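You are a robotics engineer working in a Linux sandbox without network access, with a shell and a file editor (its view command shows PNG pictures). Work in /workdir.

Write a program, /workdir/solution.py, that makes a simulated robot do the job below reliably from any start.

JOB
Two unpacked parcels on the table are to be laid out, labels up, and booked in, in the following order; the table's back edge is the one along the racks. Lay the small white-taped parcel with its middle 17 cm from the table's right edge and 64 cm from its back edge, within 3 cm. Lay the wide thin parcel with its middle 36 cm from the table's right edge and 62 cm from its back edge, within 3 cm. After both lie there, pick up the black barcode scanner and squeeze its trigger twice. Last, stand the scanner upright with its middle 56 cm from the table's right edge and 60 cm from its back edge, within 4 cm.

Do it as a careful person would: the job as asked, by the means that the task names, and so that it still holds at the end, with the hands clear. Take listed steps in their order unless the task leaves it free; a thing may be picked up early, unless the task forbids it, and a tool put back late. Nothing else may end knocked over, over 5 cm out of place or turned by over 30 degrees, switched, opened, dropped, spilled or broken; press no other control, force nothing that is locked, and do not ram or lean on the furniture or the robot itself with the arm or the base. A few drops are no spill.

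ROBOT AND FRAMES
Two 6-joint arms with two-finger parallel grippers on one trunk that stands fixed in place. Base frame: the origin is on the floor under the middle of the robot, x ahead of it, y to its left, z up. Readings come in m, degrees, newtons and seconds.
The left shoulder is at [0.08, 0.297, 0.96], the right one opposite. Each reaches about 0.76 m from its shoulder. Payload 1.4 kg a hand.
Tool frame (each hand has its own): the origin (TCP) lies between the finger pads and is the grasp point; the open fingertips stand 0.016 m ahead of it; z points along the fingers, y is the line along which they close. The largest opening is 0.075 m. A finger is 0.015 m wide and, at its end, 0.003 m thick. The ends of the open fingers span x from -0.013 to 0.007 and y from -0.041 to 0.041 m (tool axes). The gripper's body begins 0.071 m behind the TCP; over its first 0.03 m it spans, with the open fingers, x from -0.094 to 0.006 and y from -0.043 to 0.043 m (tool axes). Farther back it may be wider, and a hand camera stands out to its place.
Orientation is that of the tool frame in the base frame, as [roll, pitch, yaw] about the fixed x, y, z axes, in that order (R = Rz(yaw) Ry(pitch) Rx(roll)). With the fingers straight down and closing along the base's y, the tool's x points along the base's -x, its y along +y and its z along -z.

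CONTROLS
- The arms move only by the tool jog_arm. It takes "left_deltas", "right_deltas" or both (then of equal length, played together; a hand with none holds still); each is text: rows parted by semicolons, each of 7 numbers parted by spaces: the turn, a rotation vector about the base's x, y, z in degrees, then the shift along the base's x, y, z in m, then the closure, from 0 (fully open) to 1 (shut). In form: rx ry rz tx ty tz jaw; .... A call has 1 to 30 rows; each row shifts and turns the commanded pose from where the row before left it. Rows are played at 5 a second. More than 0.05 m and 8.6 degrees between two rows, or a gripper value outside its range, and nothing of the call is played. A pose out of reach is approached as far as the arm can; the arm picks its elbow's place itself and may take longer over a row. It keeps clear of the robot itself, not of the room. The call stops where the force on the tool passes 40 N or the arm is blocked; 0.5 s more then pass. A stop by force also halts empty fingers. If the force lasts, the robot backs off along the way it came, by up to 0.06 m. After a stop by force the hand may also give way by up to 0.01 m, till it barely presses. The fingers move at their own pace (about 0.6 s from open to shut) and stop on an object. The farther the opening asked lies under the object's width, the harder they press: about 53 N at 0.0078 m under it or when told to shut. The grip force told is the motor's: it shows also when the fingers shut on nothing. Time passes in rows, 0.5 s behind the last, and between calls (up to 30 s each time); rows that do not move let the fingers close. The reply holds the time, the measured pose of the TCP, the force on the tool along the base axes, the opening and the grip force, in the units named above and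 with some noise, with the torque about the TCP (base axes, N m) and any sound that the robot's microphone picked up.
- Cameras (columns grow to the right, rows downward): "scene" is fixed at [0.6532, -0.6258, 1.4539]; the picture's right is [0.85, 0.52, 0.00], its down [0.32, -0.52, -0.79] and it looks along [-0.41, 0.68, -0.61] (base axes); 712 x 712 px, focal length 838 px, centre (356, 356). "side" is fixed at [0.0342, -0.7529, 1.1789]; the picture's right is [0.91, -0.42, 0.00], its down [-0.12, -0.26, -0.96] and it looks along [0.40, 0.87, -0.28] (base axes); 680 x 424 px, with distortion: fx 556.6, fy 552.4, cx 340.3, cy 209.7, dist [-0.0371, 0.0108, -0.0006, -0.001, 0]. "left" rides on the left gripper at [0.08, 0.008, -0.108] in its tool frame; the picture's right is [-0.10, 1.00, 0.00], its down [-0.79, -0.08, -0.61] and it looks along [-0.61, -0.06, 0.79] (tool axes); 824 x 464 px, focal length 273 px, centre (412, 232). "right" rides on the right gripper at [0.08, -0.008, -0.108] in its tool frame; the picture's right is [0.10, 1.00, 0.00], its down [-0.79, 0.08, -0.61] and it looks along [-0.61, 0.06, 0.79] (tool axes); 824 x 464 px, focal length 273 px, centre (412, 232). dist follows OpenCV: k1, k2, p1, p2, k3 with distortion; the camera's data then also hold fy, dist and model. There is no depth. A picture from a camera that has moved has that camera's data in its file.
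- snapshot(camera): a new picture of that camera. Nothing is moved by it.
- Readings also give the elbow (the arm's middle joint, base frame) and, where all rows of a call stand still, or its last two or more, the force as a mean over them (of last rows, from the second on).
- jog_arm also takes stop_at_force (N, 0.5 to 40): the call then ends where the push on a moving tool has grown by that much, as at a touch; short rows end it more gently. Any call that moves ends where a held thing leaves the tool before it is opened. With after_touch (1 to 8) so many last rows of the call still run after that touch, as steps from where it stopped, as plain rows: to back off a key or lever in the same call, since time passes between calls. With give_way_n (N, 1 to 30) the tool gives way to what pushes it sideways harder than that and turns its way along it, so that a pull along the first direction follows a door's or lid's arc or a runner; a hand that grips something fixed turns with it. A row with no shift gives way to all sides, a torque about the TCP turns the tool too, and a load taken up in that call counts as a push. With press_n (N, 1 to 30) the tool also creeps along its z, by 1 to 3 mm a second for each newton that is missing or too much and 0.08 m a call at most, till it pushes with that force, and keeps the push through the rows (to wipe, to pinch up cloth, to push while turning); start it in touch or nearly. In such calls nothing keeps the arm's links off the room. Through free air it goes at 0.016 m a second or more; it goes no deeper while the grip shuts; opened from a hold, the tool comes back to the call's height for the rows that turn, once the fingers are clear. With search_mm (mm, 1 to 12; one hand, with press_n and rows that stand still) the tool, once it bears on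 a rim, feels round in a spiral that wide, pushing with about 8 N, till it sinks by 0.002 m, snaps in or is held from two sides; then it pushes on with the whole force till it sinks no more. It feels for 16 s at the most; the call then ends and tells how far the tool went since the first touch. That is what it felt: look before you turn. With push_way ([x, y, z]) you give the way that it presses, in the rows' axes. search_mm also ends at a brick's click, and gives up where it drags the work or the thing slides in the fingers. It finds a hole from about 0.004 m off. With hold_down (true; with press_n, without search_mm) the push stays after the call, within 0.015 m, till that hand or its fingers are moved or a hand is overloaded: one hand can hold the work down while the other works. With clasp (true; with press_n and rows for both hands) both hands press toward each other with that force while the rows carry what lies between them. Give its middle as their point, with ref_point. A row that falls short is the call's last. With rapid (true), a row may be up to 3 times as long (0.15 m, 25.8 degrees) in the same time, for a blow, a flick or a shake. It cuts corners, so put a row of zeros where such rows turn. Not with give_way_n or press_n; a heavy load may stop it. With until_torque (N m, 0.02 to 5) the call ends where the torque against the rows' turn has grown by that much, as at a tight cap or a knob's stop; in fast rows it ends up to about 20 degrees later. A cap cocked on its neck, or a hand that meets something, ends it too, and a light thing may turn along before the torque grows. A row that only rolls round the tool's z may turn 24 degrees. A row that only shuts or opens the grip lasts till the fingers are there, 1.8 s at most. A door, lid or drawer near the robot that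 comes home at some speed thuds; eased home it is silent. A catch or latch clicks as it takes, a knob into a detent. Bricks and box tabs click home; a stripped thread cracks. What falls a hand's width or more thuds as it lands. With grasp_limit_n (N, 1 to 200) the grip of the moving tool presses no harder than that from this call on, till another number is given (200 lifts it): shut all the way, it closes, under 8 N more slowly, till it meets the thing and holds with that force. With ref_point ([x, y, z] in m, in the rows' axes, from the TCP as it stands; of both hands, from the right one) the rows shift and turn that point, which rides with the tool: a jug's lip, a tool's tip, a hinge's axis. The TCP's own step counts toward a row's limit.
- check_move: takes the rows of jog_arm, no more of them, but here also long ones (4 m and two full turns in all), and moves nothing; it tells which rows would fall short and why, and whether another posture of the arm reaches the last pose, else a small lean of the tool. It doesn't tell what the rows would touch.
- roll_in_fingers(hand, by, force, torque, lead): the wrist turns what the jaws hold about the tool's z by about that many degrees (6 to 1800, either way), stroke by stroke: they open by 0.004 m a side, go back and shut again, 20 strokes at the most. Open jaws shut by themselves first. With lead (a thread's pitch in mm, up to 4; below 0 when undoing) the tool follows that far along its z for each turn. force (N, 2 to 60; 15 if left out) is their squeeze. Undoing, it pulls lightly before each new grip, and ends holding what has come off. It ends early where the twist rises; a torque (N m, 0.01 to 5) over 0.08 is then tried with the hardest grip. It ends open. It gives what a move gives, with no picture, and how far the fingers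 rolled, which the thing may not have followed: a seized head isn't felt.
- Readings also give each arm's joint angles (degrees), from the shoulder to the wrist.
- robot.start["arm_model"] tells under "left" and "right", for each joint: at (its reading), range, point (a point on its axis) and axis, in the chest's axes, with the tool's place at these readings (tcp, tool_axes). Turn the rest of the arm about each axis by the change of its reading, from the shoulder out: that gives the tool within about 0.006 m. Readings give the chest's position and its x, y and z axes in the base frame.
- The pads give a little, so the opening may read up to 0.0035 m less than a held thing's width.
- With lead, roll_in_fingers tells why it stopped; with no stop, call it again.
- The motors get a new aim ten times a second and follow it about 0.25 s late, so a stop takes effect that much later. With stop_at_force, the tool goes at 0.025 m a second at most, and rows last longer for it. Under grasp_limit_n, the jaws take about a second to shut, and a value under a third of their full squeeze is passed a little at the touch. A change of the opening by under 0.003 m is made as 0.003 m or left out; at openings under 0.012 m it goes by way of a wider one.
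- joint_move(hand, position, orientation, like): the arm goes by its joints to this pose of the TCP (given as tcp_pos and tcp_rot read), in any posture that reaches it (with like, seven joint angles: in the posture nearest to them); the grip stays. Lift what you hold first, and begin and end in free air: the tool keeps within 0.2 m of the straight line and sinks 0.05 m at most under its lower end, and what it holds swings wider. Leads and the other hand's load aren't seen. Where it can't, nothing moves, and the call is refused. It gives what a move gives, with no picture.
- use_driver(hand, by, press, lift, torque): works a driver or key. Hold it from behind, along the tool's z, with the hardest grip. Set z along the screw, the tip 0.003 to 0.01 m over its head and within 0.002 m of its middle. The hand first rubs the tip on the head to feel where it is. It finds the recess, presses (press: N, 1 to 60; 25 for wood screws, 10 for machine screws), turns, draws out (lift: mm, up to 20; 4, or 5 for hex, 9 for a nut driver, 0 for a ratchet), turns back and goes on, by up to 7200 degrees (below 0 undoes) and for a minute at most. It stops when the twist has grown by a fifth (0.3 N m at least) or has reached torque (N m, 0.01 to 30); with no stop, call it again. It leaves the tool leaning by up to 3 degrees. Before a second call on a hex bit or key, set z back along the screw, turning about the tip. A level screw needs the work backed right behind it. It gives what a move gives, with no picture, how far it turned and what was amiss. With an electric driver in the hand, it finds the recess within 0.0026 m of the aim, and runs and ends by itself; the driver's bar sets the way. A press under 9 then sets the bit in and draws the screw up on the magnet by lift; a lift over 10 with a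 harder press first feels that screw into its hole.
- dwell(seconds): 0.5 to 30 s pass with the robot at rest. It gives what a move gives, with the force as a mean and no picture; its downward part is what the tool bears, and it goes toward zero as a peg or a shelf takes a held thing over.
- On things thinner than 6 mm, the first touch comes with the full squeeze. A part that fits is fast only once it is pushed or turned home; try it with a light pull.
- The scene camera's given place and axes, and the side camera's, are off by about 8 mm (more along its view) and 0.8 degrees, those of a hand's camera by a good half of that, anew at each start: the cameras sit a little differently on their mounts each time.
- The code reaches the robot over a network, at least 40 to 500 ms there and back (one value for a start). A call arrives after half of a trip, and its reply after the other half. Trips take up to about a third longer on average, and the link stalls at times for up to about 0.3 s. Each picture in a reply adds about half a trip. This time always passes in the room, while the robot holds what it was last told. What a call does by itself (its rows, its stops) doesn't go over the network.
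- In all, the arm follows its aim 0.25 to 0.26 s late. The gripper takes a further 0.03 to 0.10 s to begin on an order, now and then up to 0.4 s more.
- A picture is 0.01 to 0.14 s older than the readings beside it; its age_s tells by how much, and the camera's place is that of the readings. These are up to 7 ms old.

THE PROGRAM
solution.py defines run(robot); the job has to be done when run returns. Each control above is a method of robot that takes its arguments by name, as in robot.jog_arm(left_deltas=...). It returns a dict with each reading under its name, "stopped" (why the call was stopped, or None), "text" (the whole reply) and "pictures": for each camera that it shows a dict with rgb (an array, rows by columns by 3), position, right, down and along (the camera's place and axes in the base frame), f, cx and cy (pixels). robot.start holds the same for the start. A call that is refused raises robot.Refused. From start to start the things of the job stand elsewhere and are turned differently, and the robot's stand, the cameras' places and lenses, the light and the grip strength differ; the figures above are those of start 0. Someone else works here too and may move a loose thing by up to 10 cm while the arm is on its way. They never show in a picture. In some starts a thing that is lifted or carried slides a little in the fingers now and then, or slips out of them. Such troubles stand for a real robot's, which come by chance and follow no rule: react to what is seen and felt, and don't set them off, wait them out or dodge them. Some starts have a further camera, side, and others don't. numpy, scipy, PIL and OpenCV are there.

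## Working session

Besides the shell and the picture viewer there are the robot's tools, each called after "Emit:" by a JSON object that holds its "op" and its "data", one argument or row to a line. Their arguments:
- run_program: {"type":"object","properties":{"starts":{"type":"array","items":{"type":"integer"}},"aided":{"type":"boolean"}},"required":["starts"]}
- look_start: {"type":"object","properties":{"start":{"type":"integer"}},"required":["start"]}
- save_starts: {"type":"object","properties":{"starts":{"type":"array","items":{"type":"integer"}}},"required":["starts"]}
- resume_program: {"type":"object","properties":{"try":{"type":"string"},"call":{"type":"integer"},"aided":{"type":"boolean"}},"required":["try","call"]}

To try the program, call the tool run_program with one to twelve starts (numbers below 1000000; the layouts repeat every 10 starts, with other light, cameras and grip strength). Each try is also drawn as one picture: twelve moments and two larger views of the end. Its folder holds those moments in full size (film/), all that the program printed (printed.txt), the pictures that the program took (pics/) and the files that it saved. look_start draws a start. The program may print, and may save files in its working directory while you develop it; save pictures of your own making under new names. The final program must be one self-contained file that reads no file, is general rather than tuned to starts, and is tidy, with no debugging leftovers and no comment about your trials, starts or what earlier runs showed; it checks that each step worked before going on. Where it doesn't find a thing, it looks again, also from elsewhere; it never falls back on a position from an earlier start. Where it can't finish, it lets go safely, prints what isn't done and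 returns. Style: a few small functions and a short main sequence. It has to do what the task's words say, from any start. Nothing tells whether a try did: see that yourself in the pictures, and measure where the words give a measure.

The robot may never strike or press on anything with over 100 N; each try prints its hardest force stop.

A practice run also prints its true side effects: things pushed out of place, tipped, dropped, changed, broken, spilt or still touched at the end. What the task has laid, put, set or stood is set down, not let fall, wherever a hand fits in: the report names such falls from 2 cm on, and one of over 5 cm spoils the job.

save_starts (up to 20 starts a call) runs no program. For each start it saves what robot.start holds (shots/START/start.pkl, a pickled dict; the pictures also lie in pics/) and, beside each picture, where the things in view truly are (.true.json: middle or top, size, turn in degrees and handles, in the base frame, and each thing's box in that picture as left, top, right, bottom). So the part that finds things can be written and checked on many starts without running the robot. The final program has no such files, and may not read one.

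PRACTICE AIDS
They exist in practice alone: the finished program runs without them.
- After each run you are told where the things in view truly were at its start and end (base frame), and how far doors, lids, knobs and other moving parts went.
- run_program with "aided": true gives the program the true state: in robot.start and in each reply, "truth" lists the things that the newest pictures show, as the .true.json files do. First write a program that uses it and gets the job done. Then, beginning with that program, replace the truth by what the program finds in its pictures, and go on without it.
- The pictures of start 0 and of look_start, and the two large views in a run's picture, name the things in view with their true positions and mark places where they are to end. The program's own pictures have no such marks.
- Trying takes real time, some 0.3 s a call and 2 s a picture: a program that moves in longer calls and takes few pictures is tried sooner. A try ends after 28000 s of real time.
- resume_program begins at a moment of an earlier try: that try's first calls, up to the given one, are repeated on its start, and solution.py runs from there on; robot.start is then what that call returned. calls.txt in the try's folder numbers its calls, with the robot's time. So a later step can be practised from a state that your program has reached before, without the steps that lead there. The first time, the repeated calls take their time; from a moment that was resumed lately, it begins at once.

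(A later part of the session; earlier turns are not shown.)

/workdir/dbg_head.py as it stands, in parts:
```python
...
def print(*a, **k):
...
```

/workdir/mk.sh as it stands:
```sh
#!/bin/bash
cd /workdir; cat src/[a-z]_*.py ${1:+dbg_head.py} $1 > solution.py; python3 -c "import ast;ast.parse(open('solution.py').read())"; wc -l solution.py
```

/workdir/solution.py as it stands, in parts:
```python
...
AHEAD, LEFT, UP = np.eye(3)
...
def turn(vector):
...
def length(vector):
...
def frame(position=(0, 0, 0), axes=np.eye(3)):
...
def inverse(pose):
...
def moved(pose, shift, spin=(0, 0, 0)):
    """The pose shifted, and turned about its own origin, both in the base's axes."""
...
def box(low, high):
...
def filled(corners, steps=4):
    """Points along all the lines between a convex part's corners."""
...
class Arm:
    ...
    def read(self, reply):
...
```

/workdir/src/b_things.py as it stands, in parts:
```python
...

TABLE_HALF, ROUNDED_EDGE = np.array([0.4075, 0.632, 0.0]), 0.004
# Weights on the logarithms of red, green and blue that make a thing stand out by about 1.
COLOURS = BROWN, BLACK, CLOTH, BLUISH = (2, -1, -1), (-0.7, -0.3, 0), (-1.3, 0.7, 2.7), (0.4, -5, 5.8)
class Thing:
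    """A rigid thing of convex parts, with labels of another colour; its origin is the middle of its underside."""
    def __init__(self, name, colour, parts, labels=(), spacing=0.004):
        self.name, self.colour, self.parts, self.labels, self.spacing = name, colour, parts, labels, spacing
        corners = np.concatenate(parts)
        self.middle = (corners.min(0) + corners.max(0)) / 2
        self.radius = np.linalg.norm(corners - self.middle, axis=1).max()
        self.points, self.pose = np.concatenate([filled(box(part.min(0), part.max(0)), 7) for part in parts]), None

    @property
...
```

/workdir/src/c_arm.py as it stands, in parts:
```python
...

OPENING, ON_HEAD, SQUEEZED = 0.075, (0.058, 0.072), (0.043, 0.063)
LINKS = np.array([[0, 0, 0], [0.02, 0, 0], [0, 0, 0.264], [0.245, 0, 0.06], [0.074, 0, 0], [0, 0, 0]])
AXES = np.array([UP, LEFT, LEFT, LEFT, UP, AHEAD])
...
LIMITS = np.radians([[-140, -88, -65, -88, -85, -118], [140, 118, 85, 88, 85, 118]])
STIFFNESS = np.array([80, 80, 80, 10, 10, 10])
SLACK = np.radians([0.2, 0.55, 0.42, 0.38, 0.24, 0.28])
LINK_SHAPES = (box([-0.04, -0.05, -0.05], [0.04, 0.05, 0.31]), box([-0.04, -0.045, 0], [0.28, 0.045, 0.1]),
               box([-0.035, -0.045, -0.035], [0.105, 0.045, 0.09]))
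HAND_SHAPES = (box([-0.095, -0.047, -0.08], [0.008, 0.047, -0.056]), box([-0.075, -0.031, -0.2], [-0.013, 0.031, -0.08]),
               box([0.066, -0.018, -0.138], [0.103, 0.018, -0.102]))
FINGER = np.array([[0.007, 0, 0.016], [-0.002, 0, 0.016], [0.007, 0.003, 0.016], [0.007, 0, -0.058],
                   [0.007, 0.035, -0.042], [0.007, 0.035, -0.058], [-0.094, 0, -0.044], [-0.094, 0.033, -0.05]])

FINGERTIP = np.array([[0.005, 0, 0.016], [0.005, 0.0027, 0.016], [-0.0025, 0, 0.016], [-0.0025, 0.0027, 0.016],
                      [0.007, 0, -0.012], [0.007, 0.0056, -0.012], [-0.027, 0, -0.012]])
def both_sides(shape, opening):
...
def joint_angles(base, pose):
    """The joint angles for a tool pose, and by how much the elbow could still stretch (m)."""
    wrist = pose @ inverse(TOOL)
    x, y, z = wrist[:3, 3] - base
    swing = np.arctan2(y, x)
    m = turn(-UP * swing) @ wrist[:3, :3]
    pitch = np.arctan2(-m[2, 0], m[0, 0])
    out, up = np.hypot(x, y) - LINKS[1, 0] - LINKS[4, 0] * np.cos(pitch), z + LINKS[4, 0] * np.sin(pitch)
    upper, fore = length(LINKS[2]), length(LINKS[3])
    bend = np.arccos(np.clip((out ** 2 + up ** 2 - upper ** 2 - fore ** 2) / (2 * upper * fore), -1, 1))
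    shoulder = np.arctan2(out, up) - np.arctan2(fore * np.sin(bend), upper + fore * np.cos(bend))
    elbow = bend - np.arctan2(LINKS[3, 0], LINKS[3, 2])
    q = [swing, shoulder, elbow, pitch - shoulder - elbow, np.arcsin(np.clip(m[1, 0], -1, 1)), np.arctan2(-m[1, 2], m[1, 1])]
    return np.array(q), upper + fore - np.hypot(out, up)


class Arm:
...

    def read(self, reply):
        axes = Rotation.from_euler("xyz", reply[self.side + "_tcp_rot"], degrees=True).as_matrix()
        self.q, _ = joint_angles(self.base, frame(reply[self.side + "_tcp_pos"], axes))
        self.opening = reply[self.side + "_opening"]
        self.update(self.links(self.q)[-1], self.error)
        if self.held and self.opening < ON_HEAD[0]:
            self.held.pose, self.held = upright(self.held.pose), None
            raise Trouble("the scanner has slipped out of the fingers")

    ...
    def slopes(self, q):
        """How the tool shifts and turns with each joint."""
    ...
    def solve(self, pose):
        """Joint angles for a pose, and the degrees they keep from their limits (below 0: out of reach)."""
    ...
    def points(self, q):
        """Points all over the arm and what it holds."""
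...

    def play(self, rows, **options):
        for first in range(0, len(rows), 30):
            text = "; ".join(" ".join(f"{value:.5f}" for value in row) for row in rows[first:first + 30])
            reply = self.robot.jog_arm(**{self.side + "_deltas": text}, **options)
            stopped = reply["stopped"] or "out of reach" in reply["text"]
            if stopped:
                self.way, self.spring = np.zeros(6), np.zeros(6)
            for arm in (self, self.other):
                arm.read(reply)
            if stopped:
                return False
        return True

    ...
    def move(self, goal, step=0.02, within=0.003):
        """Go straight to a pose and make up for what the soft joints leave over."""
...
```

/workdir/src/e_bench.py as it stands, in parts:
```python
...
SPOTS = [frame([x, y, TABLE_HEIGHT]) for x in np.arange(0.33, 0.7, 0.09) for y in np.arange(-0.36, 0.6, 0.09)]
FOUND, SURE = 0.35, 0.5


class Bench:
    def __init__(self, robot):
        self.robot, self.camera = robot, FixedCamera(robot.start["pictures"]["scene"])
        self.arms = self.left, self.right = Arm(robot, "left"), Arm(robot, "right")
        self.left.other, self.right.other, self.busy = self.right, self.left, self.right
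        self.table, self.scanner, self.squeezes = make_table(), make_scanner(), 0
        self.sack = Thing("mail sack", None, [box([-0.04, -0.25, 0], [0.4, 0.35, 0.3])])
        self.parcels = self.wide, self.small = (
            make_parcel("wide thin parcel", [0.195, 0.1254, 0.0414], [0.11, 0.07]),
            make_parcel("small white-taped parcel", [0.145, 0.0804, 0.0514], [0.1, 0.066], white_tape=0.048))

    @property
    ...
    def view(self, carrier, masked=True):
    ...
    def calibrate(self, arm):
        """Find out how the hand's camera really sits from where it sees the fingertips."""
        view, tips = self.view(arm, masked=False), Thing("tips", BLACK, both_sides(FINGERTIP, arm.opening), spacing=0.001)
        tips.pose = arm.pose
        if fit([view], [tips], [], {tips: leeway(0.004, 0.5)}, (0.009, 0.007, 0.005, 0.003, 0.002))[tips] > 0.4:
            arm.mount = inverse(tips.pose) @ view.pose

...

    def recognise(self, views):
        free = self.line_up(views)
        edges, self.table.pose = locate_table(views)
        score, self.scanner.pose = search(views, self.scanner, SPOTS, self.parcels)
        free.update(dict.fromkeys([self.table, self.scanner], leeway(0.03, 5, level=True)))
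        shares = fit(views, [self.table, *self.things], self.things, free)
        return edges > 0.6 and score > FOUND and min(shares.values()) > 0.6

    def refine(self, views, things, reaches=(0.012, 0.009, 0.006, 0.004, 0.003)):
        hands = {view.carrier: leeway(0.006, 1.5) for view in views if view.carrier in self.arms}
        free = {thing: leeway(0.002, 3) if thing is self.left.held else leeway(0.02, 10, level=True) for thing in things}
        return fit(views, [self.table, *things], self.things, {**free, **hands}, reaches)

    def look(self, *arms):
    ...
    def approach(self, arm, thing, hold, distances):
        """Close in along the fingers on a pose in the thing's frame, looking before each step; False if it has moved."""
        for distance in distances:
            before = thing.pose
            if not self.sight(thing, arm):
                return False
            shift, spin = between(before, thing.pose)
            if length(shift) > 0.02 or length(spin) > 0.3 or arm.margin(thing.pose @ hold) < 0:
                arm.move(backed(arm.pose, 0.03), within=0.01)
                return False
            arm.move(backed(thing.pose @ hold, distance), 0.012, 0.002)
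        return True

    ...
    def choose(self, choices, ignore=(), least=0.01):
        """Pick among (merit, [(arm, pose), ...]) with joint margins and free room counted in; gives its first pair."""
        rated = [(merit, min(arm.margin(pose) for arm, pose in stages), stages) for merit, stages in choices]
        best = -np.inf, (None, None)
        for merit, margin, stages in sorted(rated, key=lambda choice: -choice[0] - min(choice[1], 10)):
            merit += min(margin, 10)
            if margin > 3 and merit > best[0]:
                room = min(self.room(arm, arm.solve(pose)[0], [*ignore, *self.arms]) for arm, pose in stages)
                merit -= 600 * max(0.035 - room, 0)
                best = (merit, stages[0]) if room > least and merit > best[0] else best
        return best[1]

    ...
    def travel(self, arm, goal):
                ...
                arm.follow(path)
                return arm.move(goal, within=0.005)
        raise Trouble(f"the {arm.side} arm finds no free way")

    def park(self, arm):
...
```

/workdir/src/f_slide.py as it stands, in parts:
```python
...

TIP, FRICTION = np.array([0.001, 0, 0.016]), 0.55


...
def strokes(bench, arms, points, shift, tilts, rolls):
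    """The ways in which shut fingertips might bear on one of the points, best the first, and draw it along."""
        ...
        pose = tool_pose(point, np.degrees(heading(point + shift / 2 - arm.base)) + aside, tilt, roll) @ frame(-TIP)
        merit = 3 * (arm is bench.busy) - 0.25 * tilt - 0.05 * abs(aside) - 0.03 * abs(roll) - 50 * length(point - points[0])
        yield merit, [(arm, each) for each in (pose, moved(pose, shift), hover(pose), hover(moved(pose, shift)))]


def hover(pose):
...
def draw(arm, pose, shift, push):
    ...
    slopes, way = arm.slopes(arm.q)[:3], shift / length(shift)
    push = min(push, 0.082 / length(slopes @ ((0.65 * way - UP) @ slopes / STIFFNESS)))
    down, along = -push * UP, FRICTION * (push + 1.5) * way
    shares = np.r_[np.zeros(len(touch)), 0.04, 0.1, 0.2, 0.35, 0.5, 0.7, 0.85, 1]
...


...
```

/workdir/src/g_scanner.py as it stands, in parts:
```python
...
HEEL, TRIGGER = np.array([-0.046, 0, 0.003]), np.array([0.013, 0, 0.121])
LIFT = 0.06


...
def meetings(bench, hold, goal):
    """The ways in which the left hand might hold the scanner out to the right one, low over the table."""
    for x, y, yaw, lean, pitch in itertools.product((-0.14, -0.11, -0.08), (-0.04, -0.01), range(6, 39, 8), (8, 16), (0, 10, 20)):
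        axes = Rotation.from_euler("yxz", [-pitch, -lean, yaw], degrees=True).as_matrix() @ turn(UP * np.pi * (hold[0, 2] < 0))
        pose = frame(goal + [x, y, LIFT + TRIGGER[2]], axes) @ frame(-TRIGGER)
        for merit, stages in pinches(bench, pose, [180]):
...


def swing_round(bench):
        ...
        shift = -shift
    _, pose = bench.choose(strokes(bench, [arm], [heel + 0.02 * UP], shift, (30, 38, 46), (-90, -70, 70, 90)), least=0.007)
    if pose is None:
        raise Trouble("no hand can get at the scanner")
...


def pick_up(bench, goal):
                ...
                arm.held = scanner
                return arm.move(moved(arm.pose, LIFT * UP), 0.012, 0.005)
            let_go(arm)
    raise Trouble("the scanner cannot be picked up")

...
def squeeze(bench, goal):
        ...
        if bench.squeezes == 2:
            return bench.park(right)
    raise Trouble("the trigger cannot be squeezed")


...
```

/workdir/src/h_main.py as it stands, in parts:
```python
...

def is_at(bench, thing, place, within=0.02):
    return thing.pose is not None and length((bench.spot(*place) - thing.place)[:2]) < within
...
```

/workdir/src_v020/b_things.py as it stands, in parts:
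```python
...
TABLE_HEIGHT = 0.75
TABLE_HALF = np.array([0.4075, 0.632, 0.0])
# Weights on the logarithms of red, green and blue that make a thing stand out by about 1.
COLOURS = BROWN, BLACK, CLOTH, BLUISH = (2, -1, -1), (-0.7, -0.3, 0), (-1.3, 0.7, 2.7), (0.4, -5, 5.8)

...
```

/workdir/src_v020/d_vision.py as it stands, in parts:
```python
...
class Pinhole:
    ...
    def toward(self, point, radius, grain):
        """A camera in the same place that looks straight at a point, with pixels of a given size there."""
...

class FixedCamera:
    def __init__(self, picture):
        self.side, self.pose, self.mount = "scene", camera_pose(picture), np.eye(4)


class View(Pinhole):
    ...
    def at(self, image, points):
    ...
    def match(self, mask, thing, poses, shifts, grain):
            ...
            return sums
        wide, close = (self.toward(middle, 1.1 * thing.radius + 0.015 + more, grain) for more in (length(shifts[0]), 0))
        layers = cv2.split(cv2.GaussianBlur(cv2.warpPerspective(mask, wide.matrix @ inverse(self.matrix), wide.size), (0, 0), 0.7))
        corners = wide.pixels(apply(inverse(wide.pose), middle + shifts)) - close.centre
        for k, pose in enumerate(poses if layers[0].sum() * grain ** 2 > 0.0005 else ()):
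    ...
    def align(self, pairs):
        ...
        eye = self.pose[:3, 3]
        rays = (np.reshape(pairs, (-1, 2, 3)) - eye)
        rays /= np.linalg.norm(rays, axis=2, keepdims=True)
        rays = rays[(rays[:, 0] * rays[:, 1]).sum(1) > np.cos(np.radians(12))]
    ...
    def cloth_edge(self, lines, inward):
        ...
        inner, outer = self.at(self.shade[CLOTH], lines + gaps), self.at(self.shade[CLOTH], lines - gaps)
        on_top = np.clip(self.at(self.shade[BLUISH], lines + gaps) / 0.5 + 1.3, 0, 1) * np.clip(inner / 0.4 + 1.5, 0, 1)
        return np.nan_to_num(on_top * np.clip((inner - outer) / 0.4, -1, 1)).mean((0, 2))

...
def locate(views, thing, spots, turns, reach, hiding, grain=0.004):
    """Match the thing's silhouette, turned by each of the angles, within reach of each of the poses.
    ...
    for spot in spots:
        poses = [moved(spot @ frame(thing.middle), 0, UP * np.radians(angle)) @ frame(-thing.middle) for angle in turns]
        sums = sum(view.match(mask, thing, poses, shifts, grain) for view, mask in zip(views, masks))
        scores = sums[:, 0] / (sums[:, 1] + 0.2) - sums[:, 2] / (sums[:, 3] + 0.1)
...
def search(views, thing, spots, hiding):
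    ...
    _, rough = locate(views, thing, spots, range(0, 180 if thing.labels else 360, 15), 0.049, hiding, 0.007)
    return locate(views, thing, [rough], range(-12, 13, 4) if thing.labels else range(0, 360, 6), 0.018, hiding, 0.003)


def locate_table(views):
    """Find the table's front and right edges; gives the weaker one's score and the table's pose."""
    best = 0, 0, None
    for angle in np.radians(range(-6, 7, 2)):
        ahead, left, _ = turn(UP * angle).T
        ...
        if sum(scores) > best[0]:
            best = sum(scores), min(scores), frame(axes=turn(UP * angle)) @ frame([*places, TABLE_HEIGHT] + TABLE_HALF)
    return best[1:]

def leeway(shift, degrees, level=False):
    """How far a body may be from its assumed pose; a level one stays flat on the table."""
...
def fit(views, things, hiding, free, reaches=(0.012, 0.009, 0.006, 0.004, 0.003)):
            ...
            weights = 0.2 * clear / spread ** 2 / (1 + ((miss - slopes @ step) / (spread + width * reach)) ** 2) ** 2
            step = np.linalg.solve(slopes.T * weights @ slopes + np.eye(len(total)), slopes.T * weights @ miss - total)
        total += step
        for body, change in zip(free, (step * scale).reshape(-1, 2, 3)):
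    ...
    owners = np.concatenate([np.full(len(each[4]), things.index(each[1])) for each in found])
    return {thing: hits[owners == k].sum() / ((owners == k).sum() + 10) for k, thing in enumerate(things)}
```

Emit:
{"op": "run_program", "data": {
  "starts": [60,61,62,63,64,65,66,67,68,69,41,42],
  "aided": true
}}

```text
start 60: the program ran to its end; ended at 337 s after 183 calls; force stops 0; side effects: none; picture: runs/025_start60/film.png
truly, at the start (base frame, m): slim white-taped parcel middle [0.489, 0.018, 0.777], turned 0.0 degrees; sorting table middle [0.674, 0.27, 0.375], turned -90.0 degrees; thin flat parcel middle [0.434, 0.138, 0.772], turned 0.0 degrees; barcode scanner middle [0.449, 0.277, 0.846], turned -79.0 degrees; barcode scanner trigger middle [0.416, 0.27, 0.875], turned to -0.0 degrees (shut 0.0, open 12.0)
truly, at the end (base frame, m): slim white-taped parcel middle [0.452, -0.193, 0.777], turned 0.0 degrees; sorting table middle [0.674, 0.27, 0.375], turned -90.0 degrees; thin flat parcel middle [0.462, 0.008, 0.772], turned 0.0 degrees; barcode scanner middle [0.482, 0.195, 0.846], turned -99.0 degrees; barcode scanner trigger middle [0.449, 0.201, 0.875], turned to -0.0 degrees (shut 0.0, open 12.0)
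truly, parts that move: barcode scanner trigger turns from 0 (shut) to 12 (open) degrees: -0 at the start, -0 to 12 on the way, -0 at the end
The job is done.

start 61: the program ran to its end; ended at 296 s after 138 calls; force stops 0; side effects: none; picture: runs/025_start61/film.png
truly, at the start (base frame, m): slim white-taped parcel middle [0.403, -0.161, 0.777], turned 0.0 degrees; sorting table middle [0.724, 0.22, 0.375], turned -90.0 degrees; thin flat parcel middle [0.432, 0.045, 0.772], turned 0.0 degrees; barcode scanner middle [0.452, 0.193, 0.846], turned -173.0 degrees; barcode scanner trigger middle [0.448, 0.226, 0.875], turned to -0.0 degrees (shut 0.0, open 12.0)
truly, at the end (base frame, m): slim white-taped parcel middle [0.498, -0.248, 0.777], turned 0.0 degrees; sorting table middle [0.724, 0.22, 0.375], turned -90.0 degrees; thin flat parcel middle [0.513, -0.051, 0.772], turned 0.0 degrees; barcode scanner middle [0.531, 0.141, 0.846], turned -111.0 degrees; barcode scanner trigger middle [0.5, 0.153, 0.875], turned to -0.0 degrees (shut 0.0, open 12.0)
truly, parts that move: barcode scanner trigger turns from 0 (shut) to 12 (open) degrees: -0 at the start, -0 to 12 on the way, -0 at the end
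! approach broke off small 76.4
The job is done.

start 62: the program ran to its end; ended at 337 s after 173 calls; force stops 0; side effects: none; picture: runs/025_start62/film.png
truly, at the start (base frame, m): slim white-taped parcel middle [0.485, -0.134, 0.777], turned 0.0 degrees; sorting table middle [0.774, 0.22, 0.375], turned -90.0 degrees; thin flat parcel middle [0.551, 0.136, 0.772], turned 0.0 degrees; barcode scanner middle [0.634, 0.361, 0.846], turned -72.0 degrees; barcode scanner trigger middle [0.602, 0.35, 0.875], turned to -0.0 degrees (shut 0.0, open 12.0)
truly, at the end (base frame, m): slim white-taped parcel middle [0.54, -0.245, 0.777], turned -1.0 degrees; sorting table middle [0.774, 0.22, 0.375], turned -90.0 degrees; thin flat parcel middle [0.56, -0.06, 0.772], turned -1.0 degrees; barcode scanner middle [0.582, 0.141, 0.846], turned -110.0 degrees; barcode scanner trigger middle [0.551, 0.152, 0.875], turned to -0.0 degrees (shut 0.0, open 12.0)
truly, parts that move: barcode scanner trigger turns from 0 (shut) to 12 (open) degrees: -0 at the start, -0 to 12 on the way, -0 at the end
The job is done.

start 63: the program ran to its end; ended at 369 s after 181 calls; force stops 0; side effects: none; picture: runs/025_start63/film.png
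truly, at the start (base frame, m): slim white-taped parcel middle [0.548, -0.072, 0.777], turned 0.0 degrees; sorting table middle [0.774, 0.22, 0.375], turned -90.0 degrees; thin flat parcel middle [0.46, 0.068, 0.772], turned 0.0 degrees; barcode scanner middle [0.555, 0.222, 0.846], turned -178.0 degrees; barcode scanner trigger middle [0.554, 0.255, 0.875], turned to -0.0 degrees (shut 0.0, open 12.0)
truly, at the end (base frame, m): slim white-taped parcel middle [0.545, -0.249, 0.777], turned -2.0 degrees; sorting table middle [0.774, 0.22, 0.375], turned -90.0 degrees; thin flat parcel middle [0.556, -0.058, 0.772], turned -1.0 degrees; barcode scanner middle [0.58, 0.14, 0.846], turned 70.0 degrees; barcode scanner trigger middle [0.612, 0.128, 0.875], turned to -0.0 degrees (shut 0.0, open 12.0)
truly, parts that move: barcode scanner trigger turns from 0 (shut) to 12 (open) degrees: -0 at the start, -0 to 12 on the way, -0 at the end
The job is done.

start 64: the program ran to its end; ended at 431 s after 205 calls; force stops 0; side effects: none; picture: runs/025_start64/film.png
truly, at the start (base frame, m): slim white-taped parcel middle [0.342, 0.032, 0.777], turned 0.0 degrees; sorting table middle [0.674, 0.22, 0.375], turned -90.0 degrees; thin flat parcel middle [0.45, 0.159, 0.772], turned 0.0 degrees; barcode scanner middle [0.494, 0.279, 0.846], turned 95.0 degrees; barcode scanner trigger middle [0.527, 0.282, 0.875], turned to -0.0 degrees (shut 0.0, open 12.0)
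truly, at the end (base frame, m): slim white-taped parcel middle [0.449, -0.253, 0.777], turned 0.0 degrees; sorting table middle [0.674, 0.22, 0.375], turned -90.0 degrees; thin flat parcel middle [0.464, -0.058, 0.772], turned -6.0 degrees; barcode scanner middle [0.485, 0.141, 0.846], turned 70.0 degrees; barcode scanner trigger middle [0.516, 0.13, 0.875], turned to -0.0 degrees (shut 0.0, open 12.0)
truly, parts that move: barcode scanner trigger turns from 0 (shut) to 12 (open) degrees: -0 at the start, -0 to 12 on the way, -0 at the end
The job is done.

start 65: the program ran to its end; ended at 391 s after 193 calls; force stops 0; side effects: none; picture: runs/025_start65/film.png
truly, at the start (base frame, m): slim white-taped parcel middle [0.456, -0.145, 0.777], turned 0.0 degrees; sorting table middle [0.774, 0.17, 0.375], turned -90.0 degrees; thin flat parcel middle [0.556, 0.11, 0.772], turned 0.0 degrees; barcode scanner middle [0.518, 0.32, 0.846], turned -171.0 degrees; barcode scanner trigger middle [0.513, 0.353, 0.875], turned to -0.0 degrees (shut 0.0, open 12.0)
truly, at the end (base frame, m): slim white-taped parcel middle [0.544, -0.303, 0.777], turned -2.0 degrees; sorting table middle [0.774, 0.17, 0.375], turned -90.0 degrees; thin flat parcel middle [0.562, -0.108, 0.772], turned -1.0 degrees; barcode scanner middle [0.581, 0.088, 0.846], turned 70.0 degrees; barcode scanner trigger middle [0.612, 0.077, 0.875], turned to -0.0 degrees (shut 0.0, open 12.0)
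truly, parts that move: barcode scanner trigger turns from 0 (shut) to 12 (open) degrees: -0 at the start, -0 to 12 on the way, -0 at the end
The job is done.

start 66: the program ran to its end; ended at 321 s after 157 calls; force stops 0; side effects: none; picture: runs/025_start66/film.png
truly, at the start (base frame, m): slim white-taped parcel middle [0.514, -0.131, 0.777], turned 0.0 degrees; sorting table middle [0.674, 0.22, 0.375], turned -90.0 degrees; thin flat parcel middle [0.486, 0.039, 0.772], turned 0.0 degrees; barcode scanner middle [0.488, 0.39, 0.846], turned 20.0 degrees; barcode scanner trigger middle [0.499, 0.358, 0.875], turned to -0.0 degrees (shut 0.0, open 12.0)
truly, at the end (base frame, m): slim white-taped parcel middle [0.44, -0.249, 0.777], turned -1.0 degrees; sorting table middle [0.674, 0.22, 0.375], turned -90.0 degrees; thin flat parcel middle [0.467, -0.053, 0.772], turned 0.0 degrees; barcode scanner middle [0.482, 0.143, 0.846], turned 71.0 degrees; barcode scanner trigger middle [0.513, 0.131, 0.875], turned to -0.0 degrees (shut 0.0, open 12.0)
truly, parts that move: barcode scanner trigger turns from 0 (shut) to 12 (open) degrees: -0 at the start, -0 to 12 on the way, -0 at the end
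The job is done.

start 67: the program ran to its end; ended at 331 s after 170 calls; force stops 0; side effects: none; picture: runs/025_start67/film.png
truly, at the start (base frame, m): slim white-taped parcel middle [0.472, 0.011, 0.777], turned 0.0 degrees; sorting table middle [0.724, 0.22, 0.375], turned -90.0 degrees; thin flat parcel middle [0.544, 0.16, 0.772], turned 0.0 degrees; barcode scanner middle [0.504, 0.288, 0.846], turned 86.0 degrees; barcode scanner trigger middle [0.537, 0.285, 0.875], turned to -0.0 degrees (shut 0.0, open 12.0)
truly, at the end (base frame, m): slim white-taped parcel middle [0.498, -0.249, 0.777], turned -2.0 degrees; sorting table middle [0.724, 0.22, 0.375], turned -90.0 degrees; thin flat parcel middle [0.513, -0.053, 0.772], turned 5.0 degrees; barcode scanner middle [0.532, 0.146, 0.846], turned 70.0 degrees; barcode scanner trigger middle [0.563, 0.135, 0.875], turned to -0.0 degrees (shut 0.0, open 12.0)
truly, parts that move: barcode scanner trigger turns from 0 (shut) to 12 (open) degrees: -0 at the start, -0 to 12 on the way, -0 at the end
The job is done.

start 68: the program ran to its end; ended at 337 s after 159 calls; force stops 0; side effects: none; picture: runs/025_start68/film.png
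truly, at the start (base frame, m): slim white-taped parcel middle [0.506, -0.173, 0.777], turned 0.0 degrees; sorting table middle [0.724, 0.17, 0.375], turned -90.0 degrees; thin flat parcel middle [0.43, 0.091, 0.772], turned 0.0 degrees; barcode scanner middle [0.385, 0.253, 0.846], turned 48.0 degrees; barcode scanner trigger middle [0.41, 0.231, 0.875], turned to -0.0 degrees (shut 0.0, open 12.0)
truly, at the end (base frame, m): slim white-taped parcel middle [0.498, -0.3, 0.777], turned 0.0 degrees; sorting table middle [0.724, 0.17, 0.375], turned -90.0 degrees; thin flat parcel middle [0.518, -0.113, 0.772], turned -1.0 degrees; barcode scanner middle [0.536, 0.087, 0.846], turned 69.0 degrees; barcode scanner trigger middle [0.568, 0.075, 0.875], turned to -0.0 degrees (shut 0.0, open 12.0)
truly, parts that move: barcode scanner trigger turns from 0 (shut) to 12 (open) degrees: -0 at the start, -0 to 12 on the way, -0 at the end
! approach broke off small 74.9
The job is done.

start 69: the program ran to its end; ended at 459 s after 228 calls; force stops 0; side effects: none; picture: runs/025_start69/film.png
truly, at the start (base frame, m): slim white-taped parcel middle [0.369, -0.039, 0.777], turned 0.0 degrees; sorting table middle [0.674, 0.22, 0.375], turned -90.0 degrees; thin flat parcel middle [0.362, 0.089, 0.772], turned 0.0 degrees; barcode scanner middle [0.448, 0.437, 0.846], turned 18.0 degrees; barcode scanner trigger middle [0.458, 0.405, 0.875], turned to -0.0 degrees (shut 0.0, open 12.0)
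truly, at the end (base frame, m): slim white-taped parcel middle [0.452, -0.236, 0.777], turned 0.0 degrees; sorting table middle [0.674, 0.22, 0.375], turned -90.0 degrees; thin flat parcel middle [0.464, -0.055, 0.772], turned 1.0 degrees; barcode scanner middle [0.485, 0.146, 0.846], turned 70.0 degrees; barcode scanner trigger middle [0.517, 0.135, 0.875], turned to -0.0 degrees (shut 0.0, open 12.0)
truly, parts that move: barcode scanner trigger turns from 0 (shut) to 12 (open) degrees: -0 at the start, -0 to 12 on the way, -0 at the end
The job is done.

start 41: the program ran to its end; ended at 360 s after 164 calls; force stops 0; side effects: none; picture: runs/025_start41/film.png
truly, at the start (base frame, m): slim white-taped parcel middle [0.403, -0.161, 0.777], turned 0.0 degrees; sorting table middle [0.724, 0.22, 0.375], turned -90.0 degrees; thin flat parcel middle [0.432, 0.045, 0.772], turned 0.0 degrees; barcode scanner middle [0.452, 0.193, 0.846], turned -173.0 degrees; barcode scanner trigger middle [0.448, 0.226, 0.875], turned to -0.0 degrees (shut 0.0, open 12.0)
truly, at the end (base frame, m): slim white-taped parcel middle [0.495, -0.246, 0.777], turned 0.0 degrees; sorting table middle [0.724, 0.22, 0.375], turned -90.0 degrees; thin flat parcel middle [0.511, -0.055, 0.772], turned -1.0 degrees; barcode scanner middle [0.533, 0.145, 0.846], turned -110.0 degrees; barcode scanner trigger middle [0.501, 0.157, 0.875], turned to -0.0 degrees (shut 0.0, open 12.0)
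truly, parts that move: barcode scanner trigger turns from 0 (shut) to 12 (open) degrees: -0 at the start, -0 to 12 on the way, -0 at the end
The job is done.

start 42: the program ran to its end; ended at 309 s after 153 calls; force stops 0; side effects: none; picture: runs/025_start42/film.png
truly, at the start (base frame, m): slim white-taped parcel middle [0.485, -0.134, 0.777], turned 0.0 degrees; sorting table middle [0.774, 0.22, 0.375], turned -90.0 degrees; thin flat parcel middle [0.551, 0.136, 0.772], turned 0.0 degrees; barcode scanner middle [0.634, 0.361, 0.846], turned -72.0 degrees; barcode scanner trigger middle [0.602, 0.35, 0.875], turned to -0.0 degrees (shut 0.0, open 12.0)
truly, at the end (base frame, m): slim white-taped parcel middle [0.552, -0.242, 0.777], turned -1.0 degrees; sorting table middle [0.774, 0.22, 0.375], turned -90.0 degrees; thin flat parcel middle [0.561, -0.054, 0.772], turned -2.0 degrees; barcode scanner middle [0.582, 0.141, 0.846], turned -111.0 degrees; barcode scanner trigger middle [0.551, 0.153, 0.875], turned to -0.0 degrees (shut 0.0, open 12.0)
truly, parts that move: barcode scanner trigger turns from 0 (shut) to 12 (open) degrees: -0 at the start, -0 to 12 on the way, -0 at the end
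BLOCKED right None ["right hand out of reach, approached as far as the arm can: row 1 (row 1: the arm can't take that pose from this posture; short by 0.0 m and 3.0 degrees)"]
The job is done.
```

```bash
cd /workdir; python3 mv2.py 025; for s in 61 64 67 69; do echo == $s; grep -h "STROKE\|SWING\|SURVEY\|LIFTED\|Trouble" runs/025_start$s/full.txt | sed 's/array//g' | cut -c1-150; done; grep -h PINCH runs/025*/full.txt | awk '{printf "%s%s ", $3,$4}'; python3 - <<'EOF'
import pickle, numpy as np
for s in (61,68):
    L=pickle.load(open(f'/workdir/runs/025_start{s}/log.pkl','rb'))
    for i in range(5,12):
        n,cam,pic,last,T=L[i]; o=T['slim white-taped parcel']
        if cam=='scene': print(s,i,n,cam,last['time'],o['centre'],o['yaw'],last['right_tcp_pos'])
EOF
```

```text
runs/025_start60
    thin t=125 moved [  26. -115.] hand [  21. -159.] dyaw 0 d0 0.057
runs/025_start61
    slim t=69 moved [86. 41.] hand [13.  4.] dyaw 1 d0 0.121
runs/025_start68
    slim t=67 moved [ -2. -69.] hand [25. -7.] dyaw 1 d0 0.112
runs/025_start69
    thin t=135 moved [ 65. -94.] hand [  86. -138.] dyaw 1 d0 0.062
== 61
SURVEY True wide [5 6] 0.4 | small [6 5] 0.6 | scanner [4 5] 0.2 | table [3 6] 0.4
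STROKE right [ 0.002  -0.1356] tilt 22.0 [25. 39. -2. 31. -2.  7.] [([0.4375, 0.0508]), ([ 0.4947, -0.1142]), ([0.4562, 0.1979])]
STROKE right [ 0.0841 -0.1092] tilt 22.0 [ 46.  49. -18.  40.  -9.  28.] [([0.4369, 0.051 ]), ([ 0.5062, -0.2428]), ([0.4552, 0.1985])]
LIFTED 0.0657 [ -5.  24. -12.  71. -34.  72.]
SURVEY True wide [5 9] -0.1 | small [3 8] 0.0 | scanner [5 8] -0.1 | table [3 8] 0.1
== 64
SURVEY True wide [6 3] -0.6 | small [4 4] -0.7 | scanner [8 2] -0.2 | table [ 7 -2] -0.6
STROKE right [ 0.0523 -0.1512] tilt 22.0 [50. 37.  1. 37. -2.  9.] [([0.4563, 0.1622]), ([0.3462, 0.036 ]), ([0.502 , 0.2796])]
STROKE right [ 0.0481 -0.1438] tilt 22.0 [30. 28. 17. 31. -3. 11.] [([0.456 , 0.1624]), ([ 0.3982, -0.1106]), ([0.5017, 0.2805])]
STROKE right [ 0.0068 -0.1599] tilt 30.0 [ 44.  60. -32.  38.   2.  92.] [([0.4564, 0.1624]), ([ 0.45  , -0.2511]), ([0.5018, 0.2798])]
STROKE right [-0.0029 -0.0963] tilt 22.0 [ 38.  58. -35.  52.  -1.   5.] [([0.4666, 0.0334]), ([ 0.4501, -0.2511]), ([0.5018, 0.2798])]
STROKE right [-0.005 -0.021] tilt 22.0 [ 33.  50. -20.  45.   1.   2.] [([ 0.4694, -0.0398]), ([ 0.4503, -0.2511]), ([0.5019, 0.2797])]
STROKE right [-0.0064 -0.0274] tilt 22.0 [ 32.  50. -19.  44.   0.   2.] [([ 0.4691, -0.0411]), ([ 0.4502, -0.2511]), ([0.5019, 0.2798])]
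LIFTED 0.0658 [-5. 17. -0. 36.  8. -3.]
SURVEY True wide [3 5] -1.0 | small [-1  3] -0.9 | scanner [6 4] -0.7 | table [7 0] -0.9
== 67
SURVEY True wide [ 1 -3] -0.2 | small [-1 -2] -0.4 | scanner [ 0 -2] -0.3 | table [ 0 -1] -0.2
STROKE right [ 0.0118 -0.1596] tilt 22.0 [ 40.  51. -24.  41.  -3.   6.] [([0.5445, 0.1576]), ([0.4707, 0.0082]), ([0.5037, 0.2855])]
STROKE right [ 0.0036 -0.1036] tilt 22.0 [23. 36.  2. 30. -3.  4.] [([0.5448, 0.1574]), ([ 0.4873, -0.1504]), ([0.5045, 0.2844])]
STROKE right [-0.0251 -0.158 ] tilt 38.0 [ 50.  63. -33.  21.  -7. -83.] [([0.5439, 0.158 ]), ([ 0.4964, -0.2525]), ([0.5046, 0.2841])]
STROKE right [-0.0164 -0.0686] tilt 22.0 [ 33.  56. -31.  43.  -1.   1.] [([0.5249, 0.0059]), ([ 0.4963, -0.2525]), ([0.5045, 0.2843])]
LIFTED 0.0656 [-2. 17. -1. 35. -2.  3.]
SURVEY True wide [0 0] -0.1 | small [-2 -1] 0.3 | scanner [ 0 -2] -0.1 | table [ 0 -1] -0.3
== 69
SURVEY True wide [-2  0] 0.3 | small [-2 -1] 0.5 | scanner [-3  0] 0.0 | table [-2  4] 0.3
STROKE right [ 0.0554 -0.1501] tilt 22.0 [ 49.  24.  24.  19.  -1. -53.] [([0.3601, 0.0892]), ([ 0.3675, -0.0404]), ([0.4448, 0.4367])]
STROKE right [ 0.0126 -0.0633] tilt 22.0 [22. 24. 23. 22. -4.  1.] [([0.3605, 0.0881]), ([ 0.4312, -0.1866]), ([0.4449, 0.4364])]
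STROKE right [ 0.0928 -0.1304] tilt 22.0 [ 56.  46. -13.  36.  -4.   5.] [([0.3596, 0.0887]), ([ 0.4512, -0.2374]), ([0.4448, 0.4366])]
STROKE right [ 0.04   -0.0537] tilt 22.0 [42. 41. -3. 32. -3.  1.] [([ 0.4253, -0.005 ]), ([ 0.4511, -0.2372]), ([0.4443, 0.4377])]
STROKE right [ 0.0087 -0.0181] tilt 22.0 [37. 41. -4. 31. -2. -2.] [([ 0.4553, -0.0402]), ([ 0.4512, -0.2371]), ([0.4445, 0.4371])]
STROKE right [ 0.0111 -0.0242] tilt 22.0 [37. 41. -5. 32. -2. -1.] [([ 0.456 , -0.0412]), ([ 0.4511, -0.2371]), ([0.4449, 0.4364])]
SWING
STROKE left [-0.0761 -0.0246] tilt 30.0 [ 39.  30.  33.  -1. -15. -63.] [([ 0.4622, -0.0554]), ([ 0.4512, -0.2373]), ([0.4443, 0.4371])]
LIFTED 0.0655 [ 28.  10.   7.  51. -33.  54.]
SURVEY True wide [-2  2] -0.3 | small [-3  2] -0.3 | scanner [0 1] -0.8 | table [0 3] -0.2
(0.0522,18.5) (0.0515,18.2) (0.0521,16.8) (0.05,17.0) (0.0529,19.6) (0.0522,18.2) (0.0536,18.1) (0.0528,17.5) (0.0536,17.0) (0.0527,17.8) (0.0543,17.9) (0.0534,18.0) (0.0531,19.6) (0.0527,18.4) (0.0545,17.3) (0.053,17.6) (0.0535,18.5) (0.0535,18.5) (0.0532,18.4) (0.0517,19.5) (0.0529,17.6) (0.0522,17.4) (0.0526,18.4) (0.0526,19.1) 61 5 27 scene 68.7 [0.403, -0.161, 0.777] 0.0 [0.3642, -0.152, 0.8917]
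61 7 31 scene 73.1 [0.489, -0.12, 0.777] 1.0 [0.377, -0.1479, 0.8325]
61 9 36 scene 81.3 [0.489, -0.12, 0.777] 1.0 [0.4674, -0.1034, 0.8931]
61 11 40 scene 85.7 [0.489, -0.12, 0.777] 1.0 [0.48, -0.1034, 0.8316]
68 5 25 scene 67.3 [0.506, -0.173, 0.777] 0.0 [0.4788, -0.1535, 0.8839]
68 7 28 scene 71.2 [0.504, -0.242, 0.777] 1.0 [0.5041, -0.1603, 0.832]
68 9 33 scene 78.5 [0.504, -0.242, 0.777] 1.0 [0.4923, -0.2319, 0.8935]
68 11 37 scene 83.3 [0.504, -0.242, 0.777] 1.0 [0.4998, -0.231, 0.8295]
```

```bash
cd /workdir && ./mk.sh && awk 'length>118 {print FILENAME":"FNR": "length}' src/[a-z]_*.py | tr '\n' ' '; python3 - <<'EOF'
import ast,re,collections
s=open('/workdir/solution.py').read(); t=ast.parse(s)
c=collections.Counter(re.findall(r'[A-Za-z_]\w*',s))
print([k for k,v in c.items() if v==1 and (k.isupper() or any(isinstance(n,(ast.FunctionDef,ast.ClassDef)) and n.name==k for n in ast.walk(t)))])
for n in ast.walk(t):
    if isinstance(n,ast.FunctionDef):
        st={x.id for x in ast.walk(n) if isinstance(x,ast.Name) and isinstance(x.ctx,ast.Store)}|{a.arg for a in n.args.args}
        ld={x.id for x in ast.walk(n) if isinstance(x,ast.Name) and isinstance(x.ctx,ast.Load)}
        if st-ld-{'_','self'}: print(n.name,st-ld)
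        if n.end_lineno-n.lineno>20: print('long',n.name,n.end_lineno-n.lineno)
EOF
```

```text
1044 solution.py
src/c_arm.py:13: 121 src/c_arm.py:46: 125 src/d_vision.py:84: 120 src/d_vision.py:85: 131 src/d_vision.py:108: 120 src/d_vision.py:168: 120 src/d_vision.py:180: 119 src/d_vision.py:196: 119 src/d_vision.py:221: 119 src/e_bench.py:30: 122 src/e_bench.py:84: 121 src/e_bench.py:118: 121 src/e_bench.py:142: 119 src/f_slide.py:41: 125 src/g_scanner.py:40: 130 src/g_scanner.py:41: 127 src/g_scanner.py:55: 123 ['TM_CCORR', 'run']
long fit 22
long slide 22
long squeeze 21
long edges 26
```

```bash
cd /workdir && cp -r src src_v025 && python3 - <<'EOF'
def edit(path, pairs):
    s = open(path).read()
    for a, b in pairs:
        assert s.count(a) == 1, (path, a, s.count(a))
        s = s.replace(a, b)
    open(path, 'w').write(s)

edit('src/b_things.py', [
('TABLE_HALF, ROUNDED_EDGE = np.array([0.4075, 0.632, 0.0]), 0.004\n',
 'TABLE_HALF = np.array([0.4075, 0.632, 0.0])\nROUNDED_EDGE = 0.004  # the table reaches this much farther to the right than its flat top\n'),
('''        self.points, self.pose = np.concatenate([filled(box(part.min(0), part.max(0)), 7) for part in parts]), None
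''', '''        self.points = np.concatenate([filled(box(part.min(0), part.max(0)), 7) for part in parts])
        self.pose = None
''')])

edit('src/c_arm.py', [
('''OPENING, ON_HEAD, SQUEEZED = 0.075, (0.058, 0.072), (0.043, 0.063)
''', '''OPENING = 0.075
ON_HEAD = 0.058, 0.072  # the opening while the fingers hold the scanner's head
'''),
('''STIFFNESS = np.array([80, 80, 80, 10, 10, 10])
SLACK = np.radians([0.2, 0.55, 0.42, 0.38, 0.24, 0.28])
''', '''STIFFNESS = np.array([80, 80, 80, 10, 10, 10])  # N m per radian
SLACK = np.radians([0.2, 0.55, 0.42, 0.38, 0.24, 0.28])  # how far friction keeps each joint from its aim
'''),
('''HAND_SHAPES = (box([-0.095, -0.047, -0.08], [0.008, 0.047, -0.056]), box([-0.075, -0.031, -0.2], [-0.013, 0.031, -0.08]),
''', '''HAND_SHAPES = (box([-0.095, -0.047, -0.08], [0.008, 0.047, -0.056]),
               box([-0.075, -0.031, -0.2], [-0.013, 0.031, -0.08]),
'''),
('-0.05]])\n\nFINGERTIP', '-0.05]])\nFINGERTIP'),
('''    q = [swing, shoulder, elbow, pitch - shoulder - elbow, np.arcsin(np.clip(m[1, 0], -1, 1)), np.arctan2(-m[1, 2], m[1, 1])]
    return np.array(q), upper + fore - np.hypot(out, up)
''', '''    yaw, roll = np.arcsin(np.clip(m[1, 0], -1, 1)), np.arctan2(-m[1, 2], m[1, 1])
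    return np.array([swing, shoulder, elbow, pitch - shoulder - elbow, yaw, roll]), upper + fore - np.hypot(out, up)
'''),
('''    def read(self, reply):
''', '''    def read(self, reply):
        """Take in the readings, and notice when the scanner is no longer between the fingers."""
'''),
('''    def play(self, rows, **options):
''', '''    def play(self, rows, **options):
        """Send rows to the robot; gives whether all of them were played."""
''')])

edit('src/d_vision.py', [
('''class FixedCamera:
''', '''class FixedCamera:
    """The scene camera; like an arm, it is a carrier with a pose that can be corrected."""

'''),
('''        wide, close = (self.toward(middle, 1.1 * thing.radius + 0.015 + more, grain) for more in (length(shifts[0]), 0))
        layers = cv2.split(cv2.GaussianBlur(cv2.warpPerspective(mask, wide.matrix @ inverse(self.matrix), wide.size), (0, 0), 0.7))
''', '''        radius = 1.1 * thing.radius + 0.015
        wide, close = self.toward(middle, radius + length(shifts[0]), grain), self.toward(middle, radius, grain)
        warped = cv2.warpPerspective(mask, wide.matrix @ inverse(self.matrix), wide.size)
        layers = cv2.split(cv2.GaussianBlur(warped, (0, 0), 0.7))
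'''),
('''        rays = (np.reshape(pairs, (-1, 2, 3)) - eye)
''', '''        rays = np.reshape(pairs, (-1, 2, 3)) - eye
'''),
('''        on_top = np.clip(self.at(self.shade[BLUISH], lines + gaps) / 0.5 + 1.3, 0, 1) * np.clip(inner / 0.4 + 1.5, 0, 1)
''', '''        bluish = self.at(self.shade[BLUISH], lines + gaps)
        on_top = np.clip(bluish / 0.5 + 1.3, 0, 1) * np.clip(inner / 0.4 + 1.5, 0, 1)
'''),
('''        poses = [moved(spot @ frame(thing.middle), 0, UP * np.radians(angle)) @ frame(-thing.middle) for angle in turns]
''', '''        middle = spot @ frame(thing.middle)
        poses = [moved(middle, 0, UP * np.radians(angle)) @ frame(-thing.middle) for angle in turns]
'''),
('''    return locate(views, thing, [rough], range(-12, 13, 4) if thing.labels else range(0, 360, 6), 0.018, hiding, 0.003)
''', '''    turns = range(-12, 13, 4) if thing.labels else range(0, 360, 6)
    return locate(views, thing, [rough], turns, 0.018, hiding, 0.003)
'''),
('    best = 0, 0, None\n', '    best = -np.inf, 0, None\n'),
('''            best = sum(scores), min(scores), frame(axes=turn(UP * angle)) @ frame([*places, TABLE_HEIGHT] + TABLE_HALF)
''', '''            corner = frame(axes=turn(UP * angle)) @ frame([*places, TABLE_HEIGHT])
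            best = sum(scores), min(scores), corner @ frame(TABLE_HALF)
'''),
('''            step = np.linalg.solve(slopes.T * weights @ slopes + np.eye(len(total)), slopes.T * weights @ miss - total)
''', '''            weighted = slopes.T * weights
            step = np.linalg.solve(weighted @ slopes + np.eye(len(total)), weighted @ miss - total)
'''),
('for k, thing in enumerate(things)}\n\n', 'for k, thing in enumerate(things)}\n')])

edit('src/e_bench.py', [
('FOUND, SURE = 0.35, 0.5\n', 'FOUND, SURE = 0.35, 0.5  # scores of a matched silhouette\n'),
('''class Bench:
''', '''class Bench:
    """What is known of the robot and the things on the table, kept up to date by looking."""

'''),
('''        view, tips = self.view(arm, masked=False), Thing("tips", BLACK, both_sides(FINGERTIP, arm.opening), spacing=0.001)
        tips.pose = arm.pose
''', '''        tips = Thing("fingertips", BLACK, both_sides(FINGERTIP, arm.opening), spacing=0.001)
        view, tips.pose = self.view(arm, masked=False), arm.pose
'''),
('''    def recognise(self, views):
''', '''    def recognise(self, views):
        """Find parcels, table and scanner in the pictures; gives whether all of them fit well."""
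'''),
('''        free = {thing: leeway(0.002, 3) if thing is self.left.held else leeway(0.02, 10, level=True) for thing in things}
''', '''        free = {thing: leeway(0.002, 3) if thing is self.left.held else leeway(0.02, 10, level=True)
                for thing in things}
'''),
('''        """Close in along the fingers on a pose in the thing's frame, looking before each step; False if it has moved."""
''', '''        """Close in on a pose in the thing's frame, looking before each step; gives whether the thing stayed put."""
'''),
('''        """Pick among (merit, [(arm, pose), ...]) with joint margins and free room counted in; gives its first pair."""
''', '''        """Pick among (merit, [(arm, pose), ...]), minding joint margins and free room; gives its first pair."""
''')])

edit('src/f_slide.py', [
('TIP, FRICTION = np.array([0.001, 0, 0.016]), 0.55\n', 'TIP = np.array([0.001, 0, 0.016])\nFRICTION = 0.55  # of things on the table\n'),
('''        merit = 3 * (arm is bench.busy) - 0.25 * tilt - 0.05 * abs(aside) - 0.03 * abs(roll) - 50 * length(point - points[0])
        yield merit, [(arm, each) for each in (pose, moved(pose, shift), hover(pose), hover(moved(pose, shift)))]
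''', '''        cost = 0.25 * tilt + 0.05 * abs(aside) + 0.03 * abs(roll) + 50 * length(point - points[0])
        stages = pose, moved(pose, shift), hover(pose), hover(moved(pose, shift))
        yield 3 * (arm is bench.busy) - cost, [(arm, each) for each in stages]
'''),
('''    push = min(push, 0.082 / length(slopes @ ((0.65 * way - UP) @ slopes / STIFFNESS)))
''', '''    give = length(slopes @ ((0.65 * way - UP) @ slopes / STIFFNESS))
    push = min(push, 0.082 / give)  # an arm that lags farther behind its aim counts as blocked
''')])

edit('src/g_scanner.py', [
('LIFT = 0.06\n', "SQUEEZED = 0.043, 0.063  # the opening on handle and trigger: wider than the bare handle, narrower than the head\nLIFT = 0.06\n"),
('''    for x, y, yaw, lean, pitch in itertools.product((-0.14, -0.11, -0.08), (-0.04, -0.01), range(6, 39, 8), (8, 16), (0, 10, 20)):
        axes = Rotation.from_euler("yxz", [-pitch, -lean, yaw], degrees=True).as_matrix() @ turn(UP * np.pi * (hold[0, 2] < 0))
''', '''    facing = turn(UP * np.pi * (hold[0, 2] < 0))
    options = (-0.14, -0.11, -0.08), (-0.04, -0.01), range(6, 39, 8), (8, 16), (0, 10, 20)
    for x, y, yaw, lean, pitch in itertools.product(*options):
        axes = Rotation.from_euler("yxz", [-pitch, -lean, yaw], degrees=True).as_matrix() @ facing
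'''),
('''    _, pose = bench.choose(strokes(bench, [arm], [heel + 0.02 * UP], shift, (30, 38, 46), (-90, -70, 70, 90)), least=0.007)
''', '''    choices = strokes(bench, [arm], [heel + 0.02 * UP], shift, (30, 38, 46), (-90, -70, 70, 90))
    _, pose = bench.choose(choices, least=0.007)
'''),
('''                return arm.move(moved(arm.pose, LIFT * UP), 0.012, 0.005)
''', '''                arm.move(moved(arm.pose, LIFT * UP), 0.012, 0.005)
                return
'''),
('''            return bench.park(right)
''', '''            bench.park(right)
            return
''')])
edit('src/e_bench.py', [('''                return arm.move(goal, within=0.005)
''', '''                arm.move(goal, within=0.005)
                return
''')])
edit('src/h_main.py', [('within=0.02)', 'within=0.018)')])
EOF
./mk.sh; awk 'length>118 {print FILENAME":"FNR": "length}' solution.py; grep -n -B3 -A1 "^# ------" solution.py | grep -c "^[0-9]*-$"; python3 - <<'EOF'
import re
s=open('/workdir/solution.py').read()
print(re.findall(r'\n{4,}',s), [m.start() for m in re.finditer(r'[^\n]\n\n# -----',s)])
EOF
export OMP_NUM_THREADS=1; python3 t_rand.py 0 4; cp solution.py final_a.py
```

```text
1071 solution.py
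24
[] []
Squeezed the trigger.
Squeezed the trigger.
0 o[ 0.37 -0.42] s[0.12 0.25] w[0.22 0.59] c[0.22 0.75] -23 R22 L30 L38 ok  3s
Squeezed the trigger.
Squeezed the trigger.
1 o[ 0.32 -0.42] s[0.25 0.27] w[0.14 0.51] c[0.15 0.75] 10 R22 R22 ok  2s
Squeezed the trigger.
Squeezed the trigger.
2 o[ 0.37 -0.47] s[0.13 0.42] w[0.19 0.56] c[0.07 0.67] -123 R22 R22 R38 R22 ok  3s
Squeezed the trigger.
Squeezed the trigger.
3 o[ 0.37 -0.47] s[0.14 0.35] w[0.18 0.56] c[0.12 0.78] -109 R22 R22 R38 R22 ok  3s
```

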